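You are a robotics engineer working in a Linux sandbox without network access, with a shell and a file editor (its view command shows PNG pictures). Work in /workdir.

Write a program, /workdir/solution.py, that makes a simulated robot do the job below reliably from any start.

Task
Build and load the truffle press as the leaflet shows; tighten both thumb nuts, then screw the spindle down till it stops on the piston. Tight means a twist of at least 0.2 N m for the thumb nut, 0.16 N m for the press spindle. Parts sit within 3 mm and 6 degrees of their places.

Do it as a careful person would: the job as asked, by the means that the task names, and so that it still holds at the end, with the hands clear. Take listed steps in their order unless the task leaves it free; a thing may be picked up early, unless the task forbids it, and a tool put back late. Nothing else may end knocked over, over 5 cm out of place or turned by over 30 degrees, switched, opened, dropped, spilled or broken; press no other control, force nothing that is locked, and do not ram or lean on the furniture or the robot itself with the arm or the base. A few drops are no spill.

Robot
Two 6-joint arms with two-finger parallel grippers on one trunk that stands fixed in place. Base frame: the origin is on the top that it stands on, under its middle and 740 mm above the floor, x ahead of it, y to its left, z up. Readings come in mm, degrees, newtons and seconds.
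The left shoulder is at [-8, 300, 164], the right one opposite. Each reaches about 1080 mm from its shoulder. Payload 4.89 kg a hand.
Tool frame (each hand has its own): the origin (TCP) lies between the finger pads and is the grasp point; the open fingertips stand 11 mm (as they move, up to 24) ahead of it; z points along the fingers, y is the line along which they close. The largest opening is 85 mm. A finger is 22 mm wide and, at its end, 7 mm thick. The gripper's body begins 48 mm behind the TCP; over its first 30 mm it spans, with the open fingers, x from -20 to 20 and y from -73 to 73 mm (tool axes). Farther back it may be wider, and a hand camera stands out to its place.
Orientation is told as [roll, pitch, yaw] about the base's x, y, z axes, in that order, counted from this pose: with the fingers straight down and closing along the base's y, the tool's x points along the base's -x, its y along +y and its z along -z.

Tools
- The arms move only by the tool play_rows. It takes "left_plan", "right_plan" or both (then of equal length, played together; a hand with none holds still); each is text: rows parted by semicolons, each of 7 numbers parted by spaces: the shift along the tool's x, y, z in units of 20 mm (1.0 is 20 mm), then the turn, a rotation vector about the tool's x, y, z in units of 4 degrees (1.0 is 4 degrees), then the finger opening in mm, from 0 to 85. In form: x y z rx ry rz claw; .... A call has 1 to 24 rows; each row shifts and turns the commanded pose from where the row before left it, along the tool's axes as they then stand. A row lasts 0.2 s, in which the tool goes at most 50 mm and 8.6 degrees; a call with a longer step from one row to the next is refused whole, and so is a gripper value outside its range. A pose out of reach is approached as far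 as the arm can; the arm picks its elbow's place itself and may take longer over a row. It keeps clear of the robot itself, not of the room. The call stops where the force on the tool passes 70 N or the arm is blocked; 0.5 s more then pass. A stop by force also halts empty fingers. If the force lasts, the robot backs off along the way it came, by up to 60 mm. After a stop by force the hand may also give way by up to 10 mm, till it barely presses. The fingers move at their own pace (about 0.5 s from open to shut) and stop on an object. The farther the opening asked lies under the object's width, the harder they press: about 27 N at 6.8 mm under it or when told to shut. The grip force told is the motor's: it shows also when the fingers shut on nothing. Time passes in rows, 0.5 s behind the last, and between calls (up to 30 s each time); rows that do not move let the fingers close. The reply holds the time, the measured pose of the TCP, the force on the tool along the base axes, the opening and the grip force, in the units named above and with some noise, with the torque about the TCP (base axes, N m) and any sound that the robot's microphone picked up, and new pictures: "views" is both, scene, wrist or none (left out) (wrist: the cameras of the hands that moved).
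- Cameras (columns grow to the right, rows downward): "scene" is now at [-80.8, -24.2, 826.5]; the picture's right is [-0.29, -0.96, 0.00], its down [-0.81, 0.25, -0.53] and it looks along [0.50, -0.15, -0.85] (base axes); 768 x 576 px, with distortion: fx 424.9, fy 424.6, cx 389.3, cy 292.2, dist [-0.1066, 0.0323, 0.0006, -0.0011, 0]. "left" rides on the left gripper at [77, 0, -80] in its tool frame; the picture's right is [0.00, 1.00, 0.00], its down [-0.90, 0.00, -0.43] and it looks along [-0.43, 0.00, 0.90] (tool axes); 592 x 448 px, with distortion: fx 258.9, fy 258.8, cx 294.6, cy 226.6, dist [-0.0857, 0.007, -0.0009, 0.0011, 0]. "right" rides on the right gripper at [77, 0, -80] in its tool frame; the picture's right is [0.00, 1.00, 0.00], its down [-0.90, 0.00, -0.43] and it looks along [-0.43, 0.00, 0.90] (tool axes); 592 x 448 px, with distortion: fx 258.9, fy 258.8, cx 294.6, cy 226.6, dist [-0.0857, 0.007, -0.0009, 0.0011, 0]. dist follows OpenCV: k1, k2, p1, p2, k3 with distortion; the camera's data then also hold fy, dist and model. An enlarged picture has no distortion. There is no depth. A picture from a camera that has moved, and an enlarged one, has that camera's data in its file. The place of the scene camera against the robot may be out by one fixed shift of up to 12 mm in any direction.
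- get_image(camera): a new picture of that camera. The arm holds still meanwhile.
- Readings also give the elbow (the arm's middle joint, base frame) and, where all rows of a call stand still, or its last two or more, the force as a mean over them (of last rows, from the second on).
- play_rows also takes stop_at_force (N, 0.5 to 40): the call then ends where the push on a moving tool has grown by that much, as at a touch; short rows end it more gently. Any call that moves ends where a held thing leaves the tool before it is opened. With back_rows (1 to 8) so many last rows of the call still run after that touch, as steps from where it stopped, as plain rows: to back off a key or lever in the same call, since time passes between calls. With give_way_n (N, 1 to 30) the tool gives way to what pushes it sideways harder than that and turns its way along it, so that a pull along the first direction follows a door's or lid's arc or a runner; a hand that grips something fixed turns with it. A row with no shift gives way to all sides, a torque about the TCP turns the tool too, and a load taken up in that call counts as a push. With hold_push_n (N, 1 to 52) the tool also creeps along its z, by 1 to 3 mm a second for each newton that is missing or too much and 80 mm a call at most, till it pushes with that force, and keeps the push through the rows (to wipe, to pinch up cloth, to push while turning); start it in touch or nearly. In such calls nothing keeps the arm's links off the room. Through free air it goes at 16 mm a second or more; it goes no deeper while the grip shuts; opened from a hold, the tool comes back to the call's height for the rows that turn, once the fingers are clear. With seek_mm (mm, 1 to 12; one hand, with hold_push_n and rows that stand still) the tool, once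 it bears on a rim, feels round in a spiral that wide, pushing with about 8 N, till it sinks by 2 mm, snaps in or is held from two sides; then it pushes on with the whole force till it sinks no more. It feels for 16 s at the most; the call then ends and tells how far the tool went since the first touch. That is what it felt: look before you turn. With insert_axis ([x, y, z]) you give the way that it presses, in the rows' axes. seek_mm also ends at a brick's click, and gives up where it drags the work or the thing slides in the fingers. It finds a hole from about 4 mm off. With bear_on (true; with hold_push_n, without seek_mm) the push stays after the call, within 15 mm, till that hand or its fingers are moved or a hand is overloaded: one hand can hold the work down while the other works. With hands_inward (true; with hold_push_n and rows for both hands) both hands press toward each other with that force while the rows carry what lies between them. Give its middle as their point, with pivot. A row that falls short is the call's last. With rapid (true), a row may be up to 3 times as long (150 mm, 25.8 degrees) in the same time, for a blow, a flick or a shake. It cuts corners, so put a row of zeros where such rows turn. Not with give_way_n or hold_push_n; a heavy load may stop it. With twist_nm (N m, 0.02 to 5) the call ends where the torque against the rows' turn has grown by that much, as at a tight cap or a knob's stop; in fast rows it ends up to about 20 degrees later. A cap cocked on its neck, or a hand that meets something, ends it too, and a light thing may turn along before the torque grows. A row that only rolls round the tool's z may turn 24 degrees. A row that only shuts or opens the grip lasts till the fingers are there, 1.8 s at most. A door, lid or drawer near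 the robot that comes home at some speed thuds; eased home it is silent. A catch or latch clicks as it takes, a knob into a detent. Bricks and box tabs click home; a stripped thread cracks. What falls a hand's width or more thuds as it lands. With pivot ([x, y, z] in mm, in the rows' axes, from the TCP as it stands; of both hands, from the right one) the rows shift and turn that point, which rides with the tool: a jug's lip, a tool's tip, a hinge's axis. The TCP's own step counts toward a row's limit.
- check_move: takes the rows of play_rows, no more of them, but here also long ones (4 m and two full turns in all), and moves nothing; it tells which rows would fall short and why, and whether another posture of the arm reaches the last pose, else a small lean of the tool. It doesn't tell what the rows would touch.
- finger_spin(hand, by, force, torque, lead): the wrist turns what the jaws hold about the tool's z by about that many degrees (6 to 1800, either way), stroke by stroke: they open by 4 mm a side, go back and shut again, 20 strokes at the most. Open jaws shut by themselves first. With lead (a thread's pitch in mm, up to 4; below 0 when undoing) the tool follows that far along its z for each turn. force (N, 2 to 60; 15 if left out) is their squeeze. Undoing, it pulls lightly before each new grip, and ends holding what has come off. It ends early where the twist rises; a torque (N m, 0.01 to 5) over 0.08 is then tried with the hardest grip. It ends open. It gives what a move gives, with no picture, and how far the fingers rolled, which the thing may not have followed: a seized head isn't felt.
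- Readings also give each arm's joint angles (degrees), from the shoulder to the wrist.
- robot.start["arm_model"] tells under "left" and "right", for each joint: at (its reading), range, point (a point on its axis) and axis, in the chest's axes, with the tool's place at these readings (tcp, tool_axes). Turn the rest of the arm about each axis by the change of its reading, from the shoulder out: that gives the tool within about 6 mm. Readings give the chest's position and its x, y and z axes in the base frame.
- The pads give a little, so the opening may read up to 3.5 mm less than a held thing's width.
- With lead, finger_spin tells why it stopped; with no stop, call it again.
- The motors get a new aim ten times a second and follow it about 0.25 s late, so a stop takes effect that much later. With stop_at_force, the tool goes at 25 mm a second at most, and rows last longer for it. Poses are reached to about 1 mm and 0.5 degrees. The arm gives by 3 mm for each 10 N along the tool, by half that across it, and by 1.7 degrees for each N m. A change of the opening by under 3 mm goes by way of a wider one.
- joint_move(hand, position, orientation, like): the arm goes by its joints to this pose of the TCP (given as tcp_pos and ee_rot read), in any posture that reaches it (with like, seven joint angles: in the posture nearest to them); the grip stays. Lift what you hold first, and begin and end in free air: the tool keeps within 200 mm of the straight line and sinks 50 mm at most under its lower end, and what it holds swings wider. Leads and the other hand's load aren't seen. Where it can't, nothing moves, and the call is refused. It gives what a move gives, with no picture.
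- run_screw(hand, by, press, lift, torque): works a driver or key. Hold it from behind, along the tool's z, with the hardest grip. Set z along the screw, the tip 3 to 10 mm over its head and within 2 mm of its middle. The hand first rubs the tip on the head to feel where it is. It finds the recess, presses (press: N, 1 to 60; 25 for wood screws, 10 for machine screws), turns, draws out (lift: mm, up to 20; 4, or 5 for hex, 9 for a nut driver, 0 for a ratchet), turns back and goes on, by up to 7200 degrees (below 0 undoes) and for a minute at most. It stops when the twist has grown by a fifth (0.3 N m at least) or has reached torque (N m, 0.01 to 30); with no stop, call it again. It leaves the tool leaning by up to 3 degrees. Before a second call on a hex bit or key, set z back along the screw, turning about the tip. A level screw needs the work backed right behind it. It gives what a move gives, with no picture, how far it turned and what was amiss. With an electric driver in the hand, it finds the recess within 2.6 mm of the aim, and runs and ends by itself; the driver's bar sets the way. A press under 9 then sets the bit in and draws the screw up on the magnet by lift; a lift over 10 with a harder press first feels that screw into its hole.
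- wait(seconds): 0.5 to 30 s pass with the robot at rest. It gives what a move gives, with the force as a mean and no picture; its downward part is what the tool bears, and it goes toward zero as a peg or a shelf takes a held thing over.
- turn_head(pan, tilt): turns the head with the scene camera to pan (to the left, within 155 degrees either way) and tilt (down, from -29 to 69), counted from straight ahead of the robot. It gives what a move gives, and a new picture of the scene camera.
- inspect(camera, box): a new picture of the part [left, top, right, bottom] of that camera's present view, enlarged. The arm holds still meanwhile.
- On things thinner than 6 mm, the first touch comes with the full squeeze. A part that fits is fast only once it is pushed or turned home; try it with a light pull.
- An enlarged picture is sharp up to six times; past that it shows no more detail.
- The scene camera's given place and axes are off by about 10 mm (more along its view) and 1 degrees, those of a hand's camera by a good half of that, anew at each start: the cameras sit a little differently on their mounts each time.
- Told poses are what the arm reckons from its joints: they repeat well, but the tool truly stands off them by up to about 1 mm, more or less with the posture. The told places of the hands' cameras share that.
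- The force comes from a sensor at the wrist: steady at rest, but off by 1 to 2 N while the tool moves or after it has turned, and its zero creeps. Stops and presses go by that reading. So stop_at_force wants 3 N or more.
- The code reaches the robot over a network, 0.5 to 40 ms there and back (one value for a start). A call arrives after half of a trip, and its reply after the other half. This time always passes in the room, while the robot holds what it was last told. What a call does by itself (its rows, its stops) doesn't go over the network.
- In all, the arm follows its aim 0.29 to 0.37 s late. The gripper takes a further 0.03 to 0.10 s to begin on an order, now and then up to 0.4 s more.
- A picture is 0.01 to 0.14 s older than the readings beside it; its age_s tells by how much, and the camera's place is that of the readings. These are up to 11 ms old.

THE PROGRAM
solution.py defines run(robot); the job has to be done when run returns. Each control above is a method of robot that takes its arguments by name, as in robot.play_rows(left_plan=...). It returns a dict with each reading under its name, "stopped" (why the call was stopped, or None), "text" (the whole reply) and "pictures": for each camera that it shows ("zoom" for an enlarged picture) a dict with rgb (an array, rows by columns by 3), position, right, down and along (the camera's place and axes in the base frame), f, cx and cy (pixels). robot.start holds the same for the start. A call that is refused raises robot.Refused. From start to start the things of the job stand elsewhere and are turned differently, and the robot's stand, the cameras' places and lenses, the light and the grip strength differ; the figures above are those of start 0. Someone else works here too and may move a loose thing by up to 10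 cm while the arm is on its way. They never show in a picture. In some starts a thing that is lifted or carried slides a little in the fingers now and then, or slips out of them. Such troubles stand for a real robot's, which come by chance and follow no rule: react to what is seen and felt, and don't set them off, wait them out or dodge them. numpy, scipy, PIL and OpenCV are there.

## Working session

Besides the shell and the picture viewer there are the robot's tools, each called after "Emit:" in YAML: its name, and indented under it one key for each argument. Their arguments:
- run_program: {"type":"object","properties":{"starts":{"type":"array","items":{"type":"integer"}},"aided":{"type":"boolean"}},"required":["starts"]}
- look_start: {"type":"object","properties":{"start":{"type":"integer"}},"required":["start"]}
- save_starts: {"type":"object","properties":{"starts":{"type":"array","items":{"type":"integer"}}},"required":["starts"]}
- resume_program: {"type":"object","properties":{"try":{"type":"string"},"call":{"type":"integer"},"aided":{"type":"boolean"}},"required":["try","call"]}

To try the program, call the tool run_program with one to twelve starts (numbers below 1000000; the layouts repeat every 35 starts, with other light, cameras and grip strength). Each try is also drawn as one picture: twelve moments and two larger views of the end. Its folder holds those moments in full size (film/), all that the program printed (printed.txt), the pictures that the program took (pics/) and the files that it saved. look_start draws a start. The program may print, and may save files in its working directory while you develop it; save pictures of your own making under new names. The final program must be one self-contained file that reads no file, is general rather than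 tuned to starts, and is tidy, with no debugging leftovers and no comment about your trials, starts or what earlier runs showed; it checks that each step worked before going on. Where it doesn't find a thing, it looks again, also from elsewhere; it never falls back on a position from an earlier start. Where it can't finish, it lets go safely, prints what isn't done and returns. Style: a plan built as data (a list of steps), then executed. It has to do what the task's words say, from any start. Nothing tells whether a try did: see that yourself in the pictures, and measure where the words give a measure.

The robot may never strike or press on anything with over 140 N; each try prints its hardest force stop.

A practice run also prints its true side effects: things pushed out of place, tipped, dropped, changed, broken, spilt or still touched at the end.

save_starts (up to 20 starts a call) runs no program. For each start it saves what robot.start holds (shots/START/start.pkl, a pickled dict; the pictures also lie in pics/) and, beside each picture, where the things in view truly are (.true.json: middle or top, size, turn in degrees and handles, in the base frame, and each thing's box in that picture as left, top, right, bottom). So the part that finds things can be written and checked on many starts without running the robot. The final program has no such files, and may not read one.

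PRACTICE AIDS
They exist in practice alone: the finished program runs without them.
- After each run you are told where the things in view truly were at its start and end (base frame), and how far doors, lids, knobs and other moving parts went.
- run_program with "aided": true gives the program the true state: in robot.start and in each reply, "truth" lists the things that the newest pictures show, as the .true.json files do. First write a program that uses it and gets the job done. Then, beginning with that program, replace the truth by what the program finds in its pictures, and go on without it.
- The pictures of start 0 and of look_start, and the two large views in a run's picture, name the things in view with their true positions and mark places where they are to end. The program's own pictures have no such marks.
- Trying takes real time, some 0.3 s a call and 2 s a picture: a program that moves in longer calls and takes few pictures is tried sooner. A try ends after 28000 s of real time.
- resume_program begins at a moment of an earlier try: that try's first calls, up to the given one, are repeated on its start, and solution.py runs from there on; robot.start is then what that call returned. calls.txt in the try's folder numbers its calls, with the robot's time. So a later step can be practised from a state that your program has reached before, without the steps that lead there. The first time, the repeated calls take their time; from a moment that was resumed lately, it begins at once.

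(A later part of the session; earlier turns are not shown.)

```bash
cd /workdir; ls runs/037_start33 runs/037_start34 | head -80; cat dev/26_plan.py
```

```text
runs/037_start33:
calls.txt
film
film.png
fits.pkl
log.txt
pics
printed.txt
solution.py
state003.pkl
state037.pkl
state057.pkl
state078.pkl
state103.pkl
state114.pkl
state150.pkl
state207.pkl
state264.pkl
state327.pkl
state391.pkl
state456.pkl
state519.pkl
state582.pkl
state647.pkl
survey037.pkl
survey150.pkl
survey202.pkl
survey260.pkl
survey317.pkl
survey380.pkl
survey444.pkl
survey509.pkl
survey572.pkl
survey635.pkl
v041_cup.jpg
v048_cup.jpg
v049_frame.jpg
v057_cup.jpg
v062_holder.jpg
v069_holder.jpg
v070_frame.jpg
v078_holder.jpg
v084_die.jpg
v092_die.jpg
v093_holder.jpg
v103_die.jpg
v108_barrel.jpg
v207_barrel.jpg
v264_barrel.jpg
v321_barrel.jpg
v385_barrel.jpg
v448_barrel.jpg
v513_barrel.jpg
v576_barrel.jpg
v639_barrel.jpg

runs/037_start34:
calls.txt
film
film.png
fits.pkl
log.txt
pics
printed.txt
solution.py
state003.pkl
state037.pkl
state041.pkl
state114.pkl
state137.pkl
state159.pkl
state180.pkl
state203.pkl
state214.pkl
state272.pkl
state298.pkl
state335.pkl
state385.pkl
state435.pkl
state487.pkl
# ---------------------------------------------------------------- choosing grasps and ways

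LIMB_RADII = np.array([75.0, 84.0, 60.0, 52.0, 64.0, 62.0, 48.0])
HEAD_POLE = np.array([[0.0, 0.0, 0.0], [-60.0, 0.0, 820.0]])
PARKED_ARM = np.array([[120.0, 270.0, 164.0], [95.0, 285.0, 590.0]])

# How each part is held to be put in: its width there, and the height of the fingertips over its foot.
GRIPS = {"cup": (56, 11), "holder": (62, 4), "die": (33, 10.5), "barrel": (50, 58), "roll": (38, 47),
         "piston": (22, 14), "crossbar": (30, 2.5), "nut": (27.6, 4), "spindle": (47, 79)}

# How far short of a grasp the hand stops to look.
HOVER = 75.0

Hold = namedtuple("Hold", "width held cost")
Grasp = namedtuple("Grasp", "cost hold tool opening")


def off_line(points, ends):
    """The least distance of the points from the line between two ends."""
    way = ends[1] - ends[0]
    return length(points - ends[0] - np.clip((points - ends[0]) @ way / (way @ way), 0, 1)[:, None] * way).min()


def under_shoulder(tool):
    return length(tool[:2, 3] - FOOT[:2]) < 190


def backed(tool, by):
    """The tool drawn back from the table: straight up, or along the fingers where the shoulder is in the way of that."""
    return tool @ shift(z=-by) if under_shoulder(tool) else shift(z=by) @ tool


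def margins(tool):
    """How far the arm is from each of its limits at this pose, in degrees or the like."""
    (swing, rise, fold, wrist, bend, roll), ends = limbs(tool)
    skin, outer = apply(tool, gripper(60).skin[::5]), np.linspace(ends[2:, 0], ends[2:, 1], 12).reshape(-1, 3)
    angles = [158 - fold, (fold - 12) / 3, 160 - abs(swing), rise + 80, wrist + 55, 68 - abs(bend - 90), 171 - abs(roll)]
    gaps = [off_line(skin, ends[0]) - 78, off_line(skin, ends[1]) - 84, off_line(skin, ends[2]) - 80,
            off_line(skin, ends[3]) - 48, off_line(skin, HEAD_POLE) - 60, off_line(outer, HEAD_POLE) - 110,
            off_line(outer, PARKED_ARM) - 150]
    return np.r_[angles, np.divide(gaps, (3, 4, 4, 4, 4, 4, 4))]


def strain(tool):
    """0 for a pose that the arm takes with ease, more near its limits, infinite past them."""
    left = margins(tool)
    return np.maximum(6 - left, 0).sum() / 2 if left.min() > 0 else np.inf


def clearance(points, radii, things):
    """The least gap, counted up to 30 mm, between balls round the points and the things."""
    least, radii = 30.0, np.broadcast_to(radii, len(points))
    for thing in things:
        near = length(points - thing.middle) < thing.shape.radius + radii + least
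        if near.any():
            least = min(least, (thing.distance(points[near]) - radii[near]).min())
    return least


def room(tool, points, things):
    """The least gap of the arm, and of these points that ride on the tool, to the things and to the table."""
    ends = limbs(tool)[1]
    ends[1] += 10 * UP
    middles, radii = np.linspace(ends[1:, 0], ends[1:, 1], 16).reshape(-1, 3), np.tile(LIMB_RADII[1:], 16)
    behind = apply(tool, points[points[:, 2] < -25])
    return min(clearance(apply(tool, points), 0.0, things), clearance(middles, radii, things),
               (middles[:, 2] - radii).min() - 8, behind[:, 2].min(initial=99) - 3)


def risk(bench, tool, points):
    """How much of the wrist, and of these points that ride on the tool, lies where something unknown may stand."""
    def share(placed):
        under = (bench.skyline(placed) > placed[:, 2] + 1) & (length(placed[:, :2] - FOOT[:2]) > 140)
        return np.clip(placed[under, 2] / 60, 0.5, 3).sum() / 15
    ends, underside = limbs(tool)[1][3:], np.vstack([around(8), (around(8) - UP) / 1.4, -UP])
    wrist = np.linspace(ends[:, 0], ends[:, 1], 6).reshape(-1, 1, 3)[1:] + 54 * underside
    return share(apply(tool, points)) + 20 * share(wrist.reshape(-1, 3))


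def pose_cost(bench, tool, opening, thing):
    """How awkward it is to have the hand there, at this thing."""
    cost = strain(tool)
    if cost < np.inf and length(origin(tool) - FOOT) < 360:
        cost = max(cost, *(strain(backed(tool, by)) for by in (HOVER / 2, HOVER)))
    if cost < np.inf:
        skin = gripper(round(opening)).skin
        gap, doubt = room(tool, skin, bench.but(thing)), risk(bench, tool, skin)
        if gap > 0.5 and (gap < 12 or under_shoulder(tool)):
            gap = min(gap, *(room(backed(tool, by), skin, bench.but(thing)) for by in np.linspace(25, HOVER, 3)))
        cost += np.inf if gap < 0.5 or doubt > 50 else (8 / gap) ** 2 + 6 * np.log1p(doubt / 3) + max(doubt / 2, 1.5 * doubt - 14)
        cost += 8 * sum(length(pose[:2, 3] - tool[:2, 3]) < 25 and length(difference(pose, tool)[3:]) < 25
                        for pose in bench.shunned_poses)
    return cost


def scrape(tool, thing):
    """How deep the thing, gripped with the tool there, would go into the shoulder as it is lifted past."""
    lifted = backed(tool, HOVER)
    level = apply(lifted @ inverse(tool), thing.skin) * [1, 1, 0] + SHOULDER_HEIGHT * UP
    return max(LIMB_RADII[1] + 6 - off_line(level, limbs(lifted)[1][1]), 0)


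def fits_round(thing, tool, width):
    """Whether the fingers can shut to this width with nothing else of the hand touching the thing."""
    return clearance(hand(tool, width + 2).skin, 0.0, [thing]) > 0


def upright_holds(kind):
    width, tip = GRIPS[kind]
    return [(0.0, Hold(width, inverse(shift(z=tip + tip_ahead(width)) @ FINGERS_DOWN), 0.0))]


@lru_cache(maxsize=None)
def leaning_holds(kind, tilt):
    """Ways to grip across a round stretch of a thing that rests at this tilt: (place of that axis, hold).

    An upright hand is best, except for a thing that has to be turned over.
    """
    shape, holds = SHAPES[kind], []
    tubes = shape.solids[shape.solids[:, 4] > 0]
    rods, drums = tubes[:, 4] == 6, tubes[:, 4] > 10
    stretches = tubes[rods if kind == "frame" else drums | rods & (tilt < 180)]
    for x, _, _, _, radius, _, low, high in stretches:
        core = Thing(Shape(tubes[tubes[:, 0] == x] - [x, 0, 0, 0, 0, 0, 0, 0]), resting(shape, tilt, 0))
        for slant, side in itertools.product(range(-70, 71, 10), (90, -90) if tilt % 180 else (90,)):
            hold = best_hold(core, 2 * radius, low, high, turn(x=slant) @ turn(z=side) @ FINGERS_DOWN)
            if hold:
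                awkward = (70 - abs(slant)) / 3 if tilt == 180 else abs(slant) / 12
                holds.append((x, hold._replace(cost=hold.cost + awkward + abs(x) / 8)))
    return holds


def best_hold(thing, width, low, high, attitude):
    """Places the pads, at this attitude of the tool, over as much of the stretch from low to high as they can."""
    tip = tip_ahead(width)
    axis = apply(thing.pose, np.arange(low + 0.5, high)[:, None] * UP)
    places = axis.mean(0) + np.mgrid[-50:51:2, 0:1, -70:41:2].reshape(3, -1).T @ attitude[:3, :3].T
    lowest = min(hand(attitude, opening).skin[:, 2].min() for opening in (width, min(width + 22, 85)))
    places = places[places[:, 2] + lowest > 2]
    local = (axis - places[:, None]) @ attitude[:3, :3]
    touch = ((np.abs(local[..., 0]) < 9.5) & (np.abs(local[..., 2] - tip + 18.5) < 17)).sum(1)
    costs = 15 / np.clip(touch, 1e-3, 24) + length(local - [0, 0, tip - 12]).min(1) / 10 + length(local.mean(1)) / 100
    for i in np.argsort(costs)[:150]:
        tool = shift(*places[i]) @ attitude
        if touch[i] >= 3 and fits_round(thing, tool, width):
            return Hold(width, inverse(tool) @ thing.pose, costs[i])
    return None


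def any_holds(thing):
    """All holds on a thing as it rests; right by the arm's foot, also those with the very tips of the fingers."""
    tilts = KINDS[thing.kind][2] if thing.kind in KINDS else (0,)
    holds = leaning_holds(thing.kind, min(tilts, key=lambda tilt: abs(tilt - lean(thing.pose))))
    if on_its_side(thing) or length(thing.middle[:2] - FOOT[:2]) > 125:
        return holds
    return holds + [(x, Hold(width, held @ shift(*7 * unit(held[2, :3] * [1, 1, 0])), cost + 1))
                    for x, (width, held, cost) in holds if abs(held[2, 2]) < 0.9]


def working_holds(thing):
    """The holds by which a thing, as it rests, can go straight into the press."""
    if standing(thing):
        return upright_holds(thing.kind)
    if thing.kind != "spindle" or not on_its_side(thing):
        return []
    return [(x, hold._replace(cost=hold.cost + lean(hold.held @ FINGERS_DOWN) / 8 + 15 * (hold.held[0, 3] < 0)))
            for x, hold in leaning_holds("spindle", 77) if hold.width > 20]


def grasps(bench, thing, holds):
    """These holds from every side that the thing allows, the best first.

    The heavy frame stays upright only if the fingers close along the line of its posts.
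    """
    found = []
    for (x, hold), spin in itertools.product(holds, [0] if on_its_side(thing) else range(0, 360, 10)):
        tool = thing.pose @ shift(x) @ turn(z=spin) @ inverse(hold.held)
        if thing.kind in LONG:
            hold = hold._replace(held=inverse(tool) @ thing.pose)
            if thing.kind == "frame" and (abs(hold.held[1, 0]) < 0.98 or room(tool, thing.skin[:0], [thing]) < 6):
                continue
            if not fits_round(thing, tool, hold.width):
                continue
        for play, extra in ((22, 0), (11, 3)):
            opening = min(hold.width + play, 85)
            cost = pose_cost(bench, tool, opening, thing)
            if cost < np.inf:
                found.append(Grasp(hold.cost + cost + extra + scrape(tool, thing) * (not thing.seated), hold, tool, opening))
            if cost < 5 or strain(tool) == np.inf:
                break
    return sorted(found, key=lambda grasp: grasp.cost)


def release_opening(hold):
    return min(hold.width + 10, 85)


def ranked_goals(bench, thing, hold, goals):
    """Of the goals (cost, pose of the thing), those that can be reached with this hold, the best first."""
    costs = [(cost + pose_cost(bench, pose @ inverse(hold.held), release_opening(hold), thing), pose)
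             for cost, pose in goals]
    return sorted((entry for entry in costs if entry[0] < np.inf), key=lambda entry: entry[0])


def laden(hold, thing):
    """Points on the hand and on the thing that it holds, in the tool frame."""
    return np.vstack([gripper(round(hold.width)).skin, apply(hold.held, thing.shape.skin)])


def carries(bench, thing, holds, goals_for):
    """Grasps from which the thing can be brought to one of the goals, the best first."""
    ranked, pairs = {}, []
    for grasp in grasps(bench, thing, holds):
        if len(pairs) > 30:
            break
        key = grasp.hold.held.tobytes()
        if key not in ranked:
            ranked[key] = ranked_goals(bench, thing, grasp.hold, goals_for(grasp.hold))
        pairs += [(grasp.cost + cost, grasp) for cost, _ in ranked[key][:1]]
    return [grasp for _, grasp in sorted(pairs, key=lambda pair: pair[0])]


def blockers(bench, thing, holds):
    """The loose parts that are in the way of the best of these holds on the thing."""
    others = bench.without([thing]).loose_parts
    for _, _, tool, opening in grasps(bench.without(others), thing, holds)[:1]:
        skin = gripper(round(opening)).skin
        return [other for other in others for by in (0, HOVER)
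                if room(backed(tool, by), skin, [other]) < min(8, room(backed(tool, by), skin, []))]
    return []


def free_spots(gaps):
    """The most open places of the table that the hand reaches with ease."""
    spots = np.mgrid[150:640:10, -730:80:10, 0:1].reshape(3, -1).T.astype(float)
    spots = spots[(np.abs(length(spots - FOOT) - 450) < 150) & (length(spots) > 220)]
    return spots[np.argsort(-gaps[cells_of(spots)])[:500]]


def rest_tilts(thing):
    """The tilts at which to put a thing down: as it belongs, or at least nearer to that than it lies."""
    if thing.kind == "spindle":
        return (77, 95, 115) if lean(thing.pose) > 130 else (77,)
    if thing.kind == "barrel" and lean(thing.pose) > 130:
        return (90,)
    return [tilt for tilt in (0, 20, 35, 50, 60, 70, 80, 90) if tilt <= max(lean(thing.pose) - 60, 0)]


def table_goals(gaps, thing, hold):
    """For each way that this hold lets the thing be put down, the best place on the open table: (cost, pose).

    A thing that is being turned over may be let go a little above the table, to leave room for the hand.
    If it was hemmed in and the hand is upright, it may also just be moved as it lies.
    """
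    goals, spots, tilts = [], free_spots(gaps), rest_tilts(thing)
    prices = {tilt: (tilt - tilts[0]) / 3 for tilt in tilts}
    if not standing(thing) and gaps[cells_of(thing.middle)] < 110 and thing.pose[2, :3] @ hold.held[2, :3] < -0.96:
        prices.setdefault(lean(thing.pose), max(prices.values()) + 8)
    for tilt in {side * tilt for tilt in prices for side in (1, -1)}:
        pose = turn(*tilt * hold.held[1, :3]) @ shift(*-thing.shape.middle)
        pose = shift(z=-apply(pose, thing.shape.skin)[:, 2].min()) @ pose
        skin = hand(pose @ inverse(hold.held), release_opening(hold)).skin
        fall = np.clip(9 - skin[:, 2].min(), 0, 35) * (lean(thing.pose) > 160 and abs(tilt) < 90)
        points = np.vstack([thing.at(pose).skin, skin])
        points = points[points[:, 2] < 50]
        footprint = points[np.r_[np.unique(points[:, :2] // 9, axis=0, return_index=True)[1],
                                 cv2.convexHull(np.float32(points[:, :2]), returnPoints=False)[:, 0]]]
        wanted = 25 if standing(thing) else 60
        for yaw in range(0, 360, 20):
            gap = gaps[cells_of(spots[:, None] + apply(turn(z=yaw), footprint))].min(1)
            costs = (wanted / np.clip(gap, 1, 2.2 * wanted)) ** 2 + length(spots - thing.middle) / 300
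            if gap[costs.argmin()] > 7:
                place = shift(*spots[costs.argmin()] + fall * UP)
                goals.append((costs.min() + prices[abs(tilt)] + fall / 6, place @ turn(z=yaw) @ pose))
    return goals


def in_reach(pose):
    """Whether the hand can come straight down on a press that stands there, and the shoulder can swing past it."""
    middle, *posts = length(apply(pose, [[x, 0, 0] for x in (0, *POSTS)]) - FOOT)
    return 285 < middle < 740 and min(posts) > 244


def frame_path(bench):
    """The best straight way for the frame to come within reach: the frame along it, and the loose parts in it."""
    frame, found = bench.frame, []
    gaps, plate = bench.without(bench.loose_parts).gaps(frame), frame.skin[frame.skin[:, 2] < 1]
    for direction, far in itertools.product(around(36), range(30, 300, 10)):
        shifts = np.linspace(0.2, 1, 5)[:, None] * far * direction
        gap = gaps[cells_of(plate + shifts[:, None])].min()
        if gap > 5 and in_reach(shift(*shifts[-1]) @ frame.pose):
            path = [frame.at(shift(*by) @ frame.pose) for by in shifts]
            parts = [part for part in bench.loose_parts if clearance(thinned(part.skin, 80), 0.0, path) < 14]
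            cramped = max(320 - length(path[-1].middle[:2] - FOOT[:2]), 0) / 30 + (15 / gap) ** 2
            found.append((far / 100 + len(parts) + cramped, path, parts))
    if not found:
        raise Trouble("there is no room to move the frame")
    return min(found, key=lambda entry: entry[0])[1:]


def can_lead(bench, grasp, path):
    """Whether the arm, with this grasp on the frame, keeps clear of everything along that path."""
    tools = [frame.pose @ inverse(grasp.hold.held) for frame in path]
    return all(pose_cost(bench, tool, grasp.opening, bench.frame) < np.inf and room(tool, frame.skin[:0], [frame]) > 6
               for tool, frame in zip(tools, path))


def raised(pose, height):
    return shift(z=max(height - pose[2, 3], 0)) @ pose


def ways(bench, start, goal, points, things):
    """Clear ways from start to goal for these points on the tool, the lowest first: rows up, and rows across and down."""
    least_room, least_margins = min(3, room(start, points[:0], things) - 1), np.minimum(margins(start) - 2, 0)

    def clear(tool):
        placed = apply(tool, points)
        return ((margins(tool) > least_margins).all() and placed[:, 2].min() > 70 and off_line(placed, limbs(tool)[1][1]) > 78
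                and risk(bench, shift(z=-10) @ tool, points) < 0.3
                and clearance(placed, 0.0, things) > 12 and room(tool, points[:0], things) > least_room)
    top = max(start[2, 3], goal[2, 3])
    for height in np.r_[np.arange(top, 520, 20), np.arange(start[2, 3], top - 10, 20)]:
        first, last = raised(start, height), raised(goal, height)
        if clear(last) and strain(last) < np.inf:
            swing, _, _, _, _, roll = (posture(first) + posture(last)) / 2
            detour = tool_pose([swing, 400, height, 0, 90, roll])
            for across in (sweep(first, last), sweep(first, detour) + sweep(detour, last)):
                if all(map(clear, across)):
                    rise = between(start, first, 35) if height > start[2, 3] else []
                    yield rise, across[1::2] + [last] + between(last, goal, 35)
```

```bash
cd /workdir; cat dev/40_job.py dev/90_run.py
```

```text
# ---------------------------------------------------------------- handling things

# Places for looking over the table, as swing of the arm, reach of the wrist and roll of the hand.
LOOKOUTS = ((-120, 260, -60), (-88, 205, -70), (-50, 400, -80), (-38, 390, -165), (-30, 190, -120), (-7, 375, -165),
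            (2, 230, 0), (20, 280, 110), (34, 520, 165), (31, 475, 60), (50, 355, 40))
MORE_LOOKOUTS = ((-75, 420, -150), (-20, 560, -120), (15, 600, -100), (55, 560, -150), (45, 640, 90))
LOOK_ROUND = ((220, -140), (220, -20), (220, 100), (420, 160), (420, 40), (420, -80))
LOOKOUT_HEIGHT = 330.0

# The share of a thing's edges that a close look must show: to settle it at once, and to count at all.
CLEAR_SIGHT, LEAST_SIGHT = 0.62, 0.36

# What a step may end with: a check that failed, or a picture that the sums can make nothing of.
MISHAPS = (Trouble, ValueError, LookupError, cv2.error)


class Handler:
    """The right arm, what it knows of the table, and what it holds."""

    def __init__(self, robot):
        self.robot, self.arm, self.bench = robot, Arm(robot, "right"), Bench()
        self.load = self.hold = None

    # -------- getting about

    def carried(self):
        """The load where the hand has it now."""
        return self.load.at(self.arm.pose @ self.hold.held)

    def travel(self, goal, opening=None, then=()):
        """Goes to that tool pose, if there is a clear way and the arm can go on from there; tells whether it went."""
        points = laden(self.hold, self.load) if self.load else gripper(round(max(opening, self.arm.opening))).skin
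        for rise, rest in itertools.islice(ways(self.bench, self.arm.aim, goal, points, self.bench.but(self.load)), 6):
            if self.arm.reaches(rise + rest + list(then)):
                if opening and abs(opening - self.arm.claw) > 1:
                    self.arm.follow(rise, rest=0)
                    self.arm.claw, rise = opening, []
                self.approach(rise + rise[-1:] + rest, points)
                return True
        return False

    def approach(self, poses, points, rest=3):
        """Runs through the poses, but feels its way down where these points on the tool might meet something unknown."""
        unsure = len(list(itertools.takewhile(lambda tool: risk(self.bench, tool, points) > 2, poses[::-1])))
        self.arm.follow(poses[:len(poses) - unsure], rest)
        if unsure and self.arm.feel(poses[-1], 5, 6):
            raise Trouble("something is in the hand's way")

    def withdraw(self, by):
        self.arm.move(backed(self.arm.aim, by), 12)

    # -------- looking

    def get_ready(self):
        """Takes the left arm out of the way, and sees roughly where the frame is before the right one swings."""
        left = Arm(self.robot, "left")
        left.move(raised(left.aim, 340), rest=1)
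        left.move(shift(380, 400, 340) @ FINGERS_DOWN, rest=0)
        picture = left.ask("get_image", camera="scene")["pictures"]["scene"]
        survey = Survey([View(picture, Camera(picture, np.eye(4)), np.eye(4))])
        self.bench.things = [Thing(Shape([tube(0, 190, 80)]), survey.likely("frame", 0, 1)[0][1].pose)]

    def look_from(self, lookouts):
        """Pictures from those of the lookouts that the arm can get to, beginning at the nearer end."""
        return [self.arm.look() for swing, reach, roll in lookouts[::1 if posture(self.arm.aim)[0] < 0 else -1]
                if self.travel(tool_pose([swing, reach, LOOKOUT_HEIGHT, 0, 90, roll]), 85)]

    def survey(self, thorough=False):
        """Looks over the whole table; from more places if the frame bars the arm's swing, or if a part is missing."""
        views = self.look_from(LOOKOUTS)
        if len(views) < 8:
            views = self.look_from([(posture(self.arm.aim)[0], reach, roll) for reach, roll in LOOK_ROUND]) or views
            if not views:
                raise Trouble("there is no way to look over the table")
            if not self.arm.camera.calibrated:
                self.bench.calibrate_by_frame(views)
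            views += self.look_from(LOOKOUTS)
        if not thorough:
            self.bench.take_in(views)
        if thorough or any(map(self.bench.missing, GRIPS)):
            self.bench.take_in(views + self.look_from(MORE_LOOKOUTS))

    def measure(self, thing, leeways, others, about=None, either_way_up=False):
        """The thing's pose from a close look; each further leeway is tried only if the one before doesn't do."""
        view, best = self.arm.zoom(thing.skin, max(leeways[0][:3]) + 4), Fit(thing.pose, LEAST_SIGHT - 0.05, [])
        for leeway in leeways:
            found = locate(view, thing, leeway, others, about)
            best = found if found.support > best.support + 0.05 else best
            if best.support > CLEAR_SIGHT:
                break
        if either_way_up:
            found = locate(view, turned_over(thing), leeways[0], others, about)
            # A nut's underside shows nearly all the edges of its top too, so a draw means that it is upside down.
            bonus = (thing.kind == "nut") * (0.15 if standing(thing) else -0.15)
            best = found if found.support + bonus > max(best.support + 0.03, CLEAR_SIGHT - 0.07) else best
        if not best.marks:
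            self.bench.doubt(thing)
            raise Trouble(f"the {thing.kind} is not where it should be")
        return best.pose

    def measure_resting(self, thing):
        yaw = 6 * (thing.kind in LONG)
        if on_its_side(thing):
            return self.measure(thing, [(8, 1.5, 10, 14, 8, 0)], self.bench.but(thing), thing.pose @ thing.shape.belly)
        top = thing.pose @ shift(z=thing.shape.height * standing(thing))
        leeways = [(10, 10, 0, 0, 0, yaw)] + [(4, 4, 5, 12, 12, yaw / 4)] * (not thing.seated)
        return self.measure(thing, leeways, self.bench.but(thing), top, not thing.seated and 180 in KINDS[thing.kind][2])

    def measure_load(self):
        """Sees how the load truly sits between the pads."""
        yaw = 6 * (self.load.kind in LONG)
        pose = self.measure(self.carried(), [(6, 1.5, 8, 1.5, 10, yaw), (14, 1.5, 14, 1.5, 24, yaw)], [], self.arm.pose)
        self.hold = self.hold._replace(held=inverse(self.arm.pose) @ pose)

    def felt_height(self, thing, foot):
        """Feels with the shut fingertips how much higher the thing stands than with its foot at that height."""
        on_top = shift(0, thing.shape.bore + 1 if thing.shape.bore > 7 else 0, thing.shape.height + tip_ahead(0) + 2)
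        grasp = self.hover(grasps(self.bench, thing, [(0.0, Hold(0, inverse(on_top @ FINGERS_DOWN), 0.0))]), 22)
        if not grasp:
            raise Trouble(f"the {thing.kind} can't be felt for")
        level = foot + thing.shape.height + tip_ahead(0)
        self.arm.grip(0)
        self.arm.feel(shift(z=level - 8 - self.arm.aim[2, 3]) @ self.arm.aim, 2.5, 4)
        height = self.arm.pose[2, 3] - level
        self.withdraw(30)
        return height

    # -------- taking and putting down

    def hover(self, options, height):
        """Goes that far short of the first of these grasps that the arm can get to, and returns it."""
        for grasp in options[:16]:
            if self.travel(backed(grasp.tool, height), grasp.opening) and self.arm.can_move(grasp.tool):
                return grasp
        return None

    def grip(self, thing, options):
        """Shuts the fingers on the thing by one of these grasps, and returns its hold."""
        grasp = self.hover(options, HOVER)
        if not grasp:
            return None
        pose = self.measure_resting(thing)
        tool, thing.pose = pose @ inverse(thing.pose) @ grasp.tool, pose
        if length(difference(grasp.tool, tool)[3:]) > 90:
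            return None
        if pose_cost(self.bench, tool, grasp.opening, thing) == np.inf or not self.arm.can_move(tool):
            self.bench.shunned_poses.append(tool)
            return None
        over = thing.skin[:, 2].max() + 12 - hand(tool, grasp.opening).skin[:, 2].min()
        self.approach(between(self.arm.aim, backed(tool, min(over, HOVER)), 22), gripper(round(grasp.opening)).skin, 1)
        if self.arm.feel(tool, 4, 6):
            if self.arm.pose[2, 3] - tool[2, 3] > 4:
                raise Trouble(f"something is in the way of the fingers at the {thing.kind}")
            self.withdraw(1.5)
        self.arm.grip(0)
        if abs(self.arm.opening - grasp.hold.width) > 3.5:
            self.arm.grip(grasp.opening)
            self.bench.doubt(thing)
            raise Trouble(f"the fingers missed the {thing.kind}")
        return grasp.hold

    def take(self, thing, options):
        self.hold = self.grip(thing, options)
        self.load = thing if self.hold else None
        if self.load and under_shoulder(self.arm.aim):
            self.withdraw(HOVER)
        return bool(self.load)

    def bring(self, goals, height, last_resorts=()):
        """Takes the load to that height over the best of the goals (cost, pose); tells which it was."""
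        for goal in [pose for _, pose in ranked_goals(self.bench, self.load, self.hold, goals)[:8]] + list(last_resorts):
            tool = goal @ inverse(self.hold.held)
            if self.travel(backed(tool, height), then=[tool]):
                return goal
        raise Trouble(f"there is no way to bring the {self.load.kind} there")

    def let_go(self):
        thing, self.load = self.load, None
        self.arm.grip(release_opening(self.hold))
        self.withdraw(45)
        return thing

    def set_down(self):
        """Puts the load on a free spot of the table, or else back where it was."""
        goal = self.bring(table_goals(self.bench.gaps(self.load), self.load, self.hold), HOVER, [self.load.pose])
        tool = goal @ inverse(self.hold.held)
        if not self.arm.feel(backed(tool, 15), 5, 8):
            self.arm.feel(shift(z=-8 * (self.load.at(goal).skin[:, 2].min() < 4)) @ tool, 2.5, 4)
        if self.arm.pose[2, 3] - tool[2, 3] > 16:
            self.bench.block(self.load.at(goal))
            raise Trouble(f"something is under the {self.load.kind}")
        thing = self.let_go()
        thing.pose = goal
        # What was let go askew has to be found again; the barrel lies still, and no picture would tell its ends apart.
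        if lean(goal) > 3 and not (thing.kind == "barrel" and lean(goal) > 85):
            self.survey()

    def shift_aside(self, thing):
        """Moves a thing to where it is easier to grip, and turns it towards the upright; tells whether it could.

        The close look may rule out the first choice of grasp, so it chooses once more after that.
        """
        gaps = self.bench.gaps(thing)
        for _ in range(2):
            options = carries(self.bench, thing, any_holds(thing), lambda hold: table_goals(gaps, thing, hold))
            if self.take(thing, options):
                self.set_down()
                return True
        return False

    def make_way(self, thing):
        """Shifts one of the parts that keep the hand from this thing."""
        if not any(map(self.shift_aside, blockers(self.bench, thing, any_holds(thing)))):
            if not grasps(self.bench, thing, any_holds(thing)):
                self.bench.doubt(thing)
            raise Trouble(f"the hand can't get at the {thing.kind}")

    def fetch(self, kind, goals):
        """Picks up such a part so that it can go to one of the goals."""
        def take_as_it_lies(thing, dearest):
            options = carries(self.bench, thing, working_holds(thing), lambda hold: goals)
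            return self.take(thing, [grasp for grasp in options if grasp.cost < dearest + 30 * (kind == "spindle")])
        for patience in (12, 40, np.inf, np.inf):
            loose = self.bench.find(kind, False)
            if not loose:
                raise Trouble(f"the {kind} is not to be seen")
            if any(take_as_it_lies(thing, patience) for thing in loose):
                return
            if not self.shift_aside(loose[0]):
                if any(take_as_it_lies(thing, np.inf) for thing in loose):
                    return
                self.make_way(loose[0])
        raise Trouble(f"the {kind} can't be gripped as it must be")

    # -------- getting out of trouble

    def free_hand(self):
        if self.arm.opening < 2:
            self.load = None
        if self.load:
            self.set_down()
        elif self.arm.pose[2, 3] < LOOKOUT_HEIGHT:
            here = self.arm.aim
            outward = shift(*HOVER * (UP + unit((origin(here) - FOOT) * [1, 1, 0]))) @ here
            for goal in itertools.islice(filter(self.arm.can_move, (backed(here, HOVER), outward)), 1):
                self.arm.move(goal, 12)

    def lower_here(self):
        """The last resort with a load: straight down till something bears it."""
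        if self.load:
            self.arm.feel(shift(z=-self.carried().skin[:, 2].min() - 5) @ self.arm.aim, 5, 5)
            self.let_go()

    def attempt(self, action, details):
        """Does a step; after any trouble it frees the hand, looks over the table again and tries anew."""
        for failures in range(10):
            try:
                if failures:
                    self.free_hand()
                    self.survey(thorough=failures > 1)
                return action(self, *details)
            except MISHAPS as trouble:
                reason = str(trouble)
                print("Trouble:", reason)
                self.bench.shunned_poses.append(self.arm.aim)
        raise Trouble(reason)

    def stand_clear(self):
        """Leaves the hand empty and well above everything."""
        for action in (self.free_hand, self.lower_here, lambda: self.arm.move(raised(self.arm.aim, 400), 25)):
            try:
                action()
            except MISHAPS as trouble:
                print("Trouble:", trouble)


# ---------------------------------------------------------------- building the press

# Where a part goes: the part that guides it, its place along the line of the posts, and the heights of its foot:
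# where it enters, where it is let go, how much higher than that is still in, where it then rests, and where it ends.
Seat = namedtuple("Seat", "kind guide x entry release slack rest end")

OVER_PRESS = 207.0


class Builder(Handler):
    """The steps of the job."""

    unsure_seat = None

    def place_frame(self):
        """Moves the frame if it stands where the hand can't come down on it; what lies in its way goes first."""
        for _ in range(8):
            self.bench.kept_clear = []
            if in_reach(self.bench.frame.pose):
                return
            self.bench.kept_clear, parts = frame_path(self.bench)
            if not parts:
                self.carry_frame(self.bench.kept_clear)
            elif not any(map(self.shift_aside, parts)):
                self.make_way(parts[0])
        raise Trouble("the frame can't be brought within reach")

    def carry_frame(self, path):
        """Lifts the frame by a post, just off the table, and takes it slowly along that path."""
        frame = self.bench.frame
        options = [grasp for grasp in grasps(self.bench, frame, any_holds(frame)) if can_lead(self.bench, grasp, path)]
        self.hold = self.grip(frame, options)
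        if not self.hold:
            return self.make_way(frame)
        try:
            if not self.arm.feel(shift(z=20) @ self.arm.aim, 2.5, 30):
                self.arm.feel(shift(z=20) @ path[-1].pose @ inverse(self.hold.held), 5, 12)
            self.arm.feel(shift(z=-28) @ self.arm.aim, 2.5, 12)
        finally:
            self.arm.grip(release_opening(self.hold) + 12)
        self.withdraw(HOVER)
        self.bench.set_frame(path[-1].pose)
        return self.survey()

    def seat_pose(self, seat, height):
        return self.bench.frame.pose @ shift(seat.x, 0, height)

    def occupant(self, seat):
        """The part that is known to be in that seat, or None."""
        place = origin(self.seat_pose(seat, seat.rest))
        return next((thing for thing in self.bench.find(seat.kind, True) if length(origin(thing.pose) - place) < 25), None)

    def measure_press(self, kind):
        """Sees where that part of the press truly is."""
        thing = self.bench.find(kind, True)[0]
        others = [other for other in self.bench.press if other is not thing] + ([self.carried()] if self.load else [])
        pose = self.measure(thing, [(10, 10, 0, 0, 0, 6 * (kind in LONG))], others)
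        self.bench.set_frame(pose @ inverse(thing.pose) @ self.bench.frame.pose)

    def insert(self, seat):
        """Fetches a part, lines it up over its seat and lowers it in."""
        goals = [(0, self.seat_pose(seat, seat.release) @ turn(z=spin))
                 for spin in range(0, 360, 180 if seat.kind in LONG else 10)]
        self.fetch(seat.kind, goals)
        goal = inverse(self.bench.frame.pose) @ self.bring(goals, OVER_PRESS - seat.release)
        for _ in range(3):
            self.measure_load()
            self.measure_press(seat.guide)
            part = self.bench.frame.pose @ goal
            if seat.kind not in LONG:
                part = part @ turn(z=heading(inverse(part) @ self.carried().pose))
            tool = part @ inverse(self.hold.held)
            if room(tool, gripper(round(self.hold.width)).skin, self.bench.but(self.load)) < -3:
                raise Trouble(f"the {seat.kind} has slid too far in the fingers")
            self.arm.move(shift(z=OVER_PRESS - seat.release) @ tool, 4, rest=1)
            if self.feed(tool, seat):
                return
            self.arm.move(shift(z=OVER_PRESS - seat.release) @ tool, 8)
        raise Trouble(f"the {seat.kind} does not go in")

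    def feed(self, tool, seat):
        """Lowers the load to that tool pose, feeling round where it catches; tells whether it got there."""
        entry = shift(z=seat.entry - seat.release + 4) @ tool
        if self.arm.feel(entry, 5, 10) and self.arm.pose[2, 3] > entry[2, 3] + 2:
            return False
        self.arm.settle(entry)
        for seeks in range(3):
            if seeks:
                self.arm.seek()
            self.arm.feel(shift(z=min(tool[2, 3] - 4 - self.arm.aim[2, 3], 0)) @ self.arm.aim, 1.8, 8)
            if self.arm.pose[2, 3] - tool[2, 3] < seat.slack:
                return True
        return False

    def sits(self, thing, seat, low, high):
        """Looks where the part is.  It counts as seated if its foot is between those heights of the seat."""
        expected = thing.at(self.seat_pose(seat, (low + high) / 2))
        leeways = [(3, 3, 6 + (high - low) / 2, 1.5, 1.5, 0), (5, 5, 14, 8, 8, 0)]
        thing.pose = self.measure(expected, leeways, [other for other in self.bench.press if other is not thing])
        goal = self.seat_pose(seat, np.clip(thing.pose[2, 3], low, high))
        off = difference(goal @ thing.shape.belly, thing.pose @ thing.shape.belly)
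        thing.seated = length(off[:2]) < 5 and abs(off[2]) < 6 and length(off[3:]) < 5
        if thing.seated:
            thing.pose = goal
        return thing.seated

    def look_in_seat(self, seat):
        """Looks and feels anew what the seat holds; a part that is there but sits askew counts as loose."""
        self.bench.things = self.bench.but(self.occupant(seat))
        thing = Thing(SHAPES[seat.kind], self.seat_pose(seat, seat.release), seat.kind)
        self.bench.things.insert(0, thing)
        if not self.hover(grasps(self.bench, thing, upright_holds(seat.kind)), 50):
            raise Trouble("there is no way to look into the press")
        try:
            self.sits(thing, seat, seat.end, seat.rest)
            there = self.felt_height(thing, seat.end) > -3.5
        except Trouble:
            there = False
        if not there:
            self.bench.things.remove(thing)

    def put_in(self, seat):
        if seat is self.unsure_seat or self.bench.missing(seat.kind):
            self.look_in_seat(seat)
        if not self.occupant(seat):
            self.insert(seat)
            self.unsure_seat = seat
            if not self.sits(self.let_go(), seat, seat.rest, seat.rest):
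                raise Trouble(f"the {seat.kind} does not sit right")
        self.unsure_seat = None

    def screw_home(self, seat, pitch, torque):
        """Turns the part from above till it is tight, proves the twist with a slow turn, and feels how far down it is."""
        if seat is self.unsure_seat:
            self.put_in(seat)
        thing, self.unsure_seat = self.occupant(seat), seat
        if not self.grip(thing, grasps(self.bench, thing, upright_holds(seat.kind))):
            raise Trouble(f"the {seat.kind} can't be gripped from above")
        tight = False
        for _ in range(6):
            turned, risen = self.arm.spin(900, pitch, torque)
            thing.pose = shift(z=-min(pitch * turned / 360, thing.pose[2, 3] - seat.end)) @ thing.pose
            if risen or turned < 850:
                self.arm.grip(0)
                tight = self.arm.meets_twist(0.8 * torque)
            if tight:
                break
        self.arm.grip(GRIPS[seat.kind][0] + 14)
        self.withdraw(45)
        if not tight:
            raise Trouble(f"the {seat.kind} does not get tight")
        if abs(self.felt_height(thing, seat.end)) > 2.7:
            raise Trouble(f"the {seat.kind} has not gone all the way down")
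        thing.pose, self.unsure_seat = self.seat_pose(seat, seat.end), None


# ---------------------------------------------------------------- the plan

NUTS = [Seat("nut", "crossbar", x, 190, 185.4, 2.6, 185.4, 180) for x in POSTS]
SPINDLE = Seat("spindle", "crossbar", 0, 180, 173, 3.5, 173, 158)

# Each step: what it brings about, how it is done, and with what.  A thread is given by its pitch and a twist in N m.
PLAN = [
    ("left hand out of the way", Builder.get_ready),
    ("parts found", Builder.survey),
    ("frame within reach", Builder.place_frame),
    ("catch cup in the ring", Builder.put_in, Seat("cup", "frame", 0, 20, 16, 2, 16, 16)),
    ("die holder over the posts", Builder.put_in, Seat("holder", "frame", 0, 166, 56, 3, 56, 56)),
    ("die in its holder", Builder.put_in, Seat("die", "holder", 0, 74, 68.5, 1.5, 60, 60)),
    ("barrel on the die", Builder.put_in, Seat("barrel", "holder", 0, 76, 64, 3, 64, 64)),
    ("paste roll in the barrel", Builder.put_in, Seat("roll", "barrel", 0, 144, 105, 10, 76, 76)),
    ("piston on the roll", Builder.put_in, Seat("piston", "barrel", 0, 144, 134, 4, 134, 134)),
    ("crossbar on the posts", Builder.put_in, Seat("crossbar", "frame", 0, 190, 166, 3, 166, 166)),
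    ("first thumb nut on its stud", Builder.put_in, NUTS[0]),
    ("first thumb nut tight", Builder.screw_home, NUTS[0], 0.8, 0.3),
    ("second thumb nut on its stud", Builder.put_in, NUTS[1]),
    ("second thumb nut tight", Builder.screw_home, NUTS[1], 0.8, 0.3),
    ("spindle in the crossbar", Builder.put_in, SPINDLE),
    ("spindle down on the piston", Builder.screw_home, SPINDLE, 3, 0.25),
]


def run(robot):
    builder = Builder(robot)
    for done, (name, action, *details) in enumerate(PLAN):
        try:
            builder.attempt(action, details)
        except Trouble as trouble:
            print(f"Giving up, as {trouble}. Not done:", "; ".join(name for name, *_ in PLAN[done:]))
            break
        print("Done:", name)
    builder.stand_clear()
```

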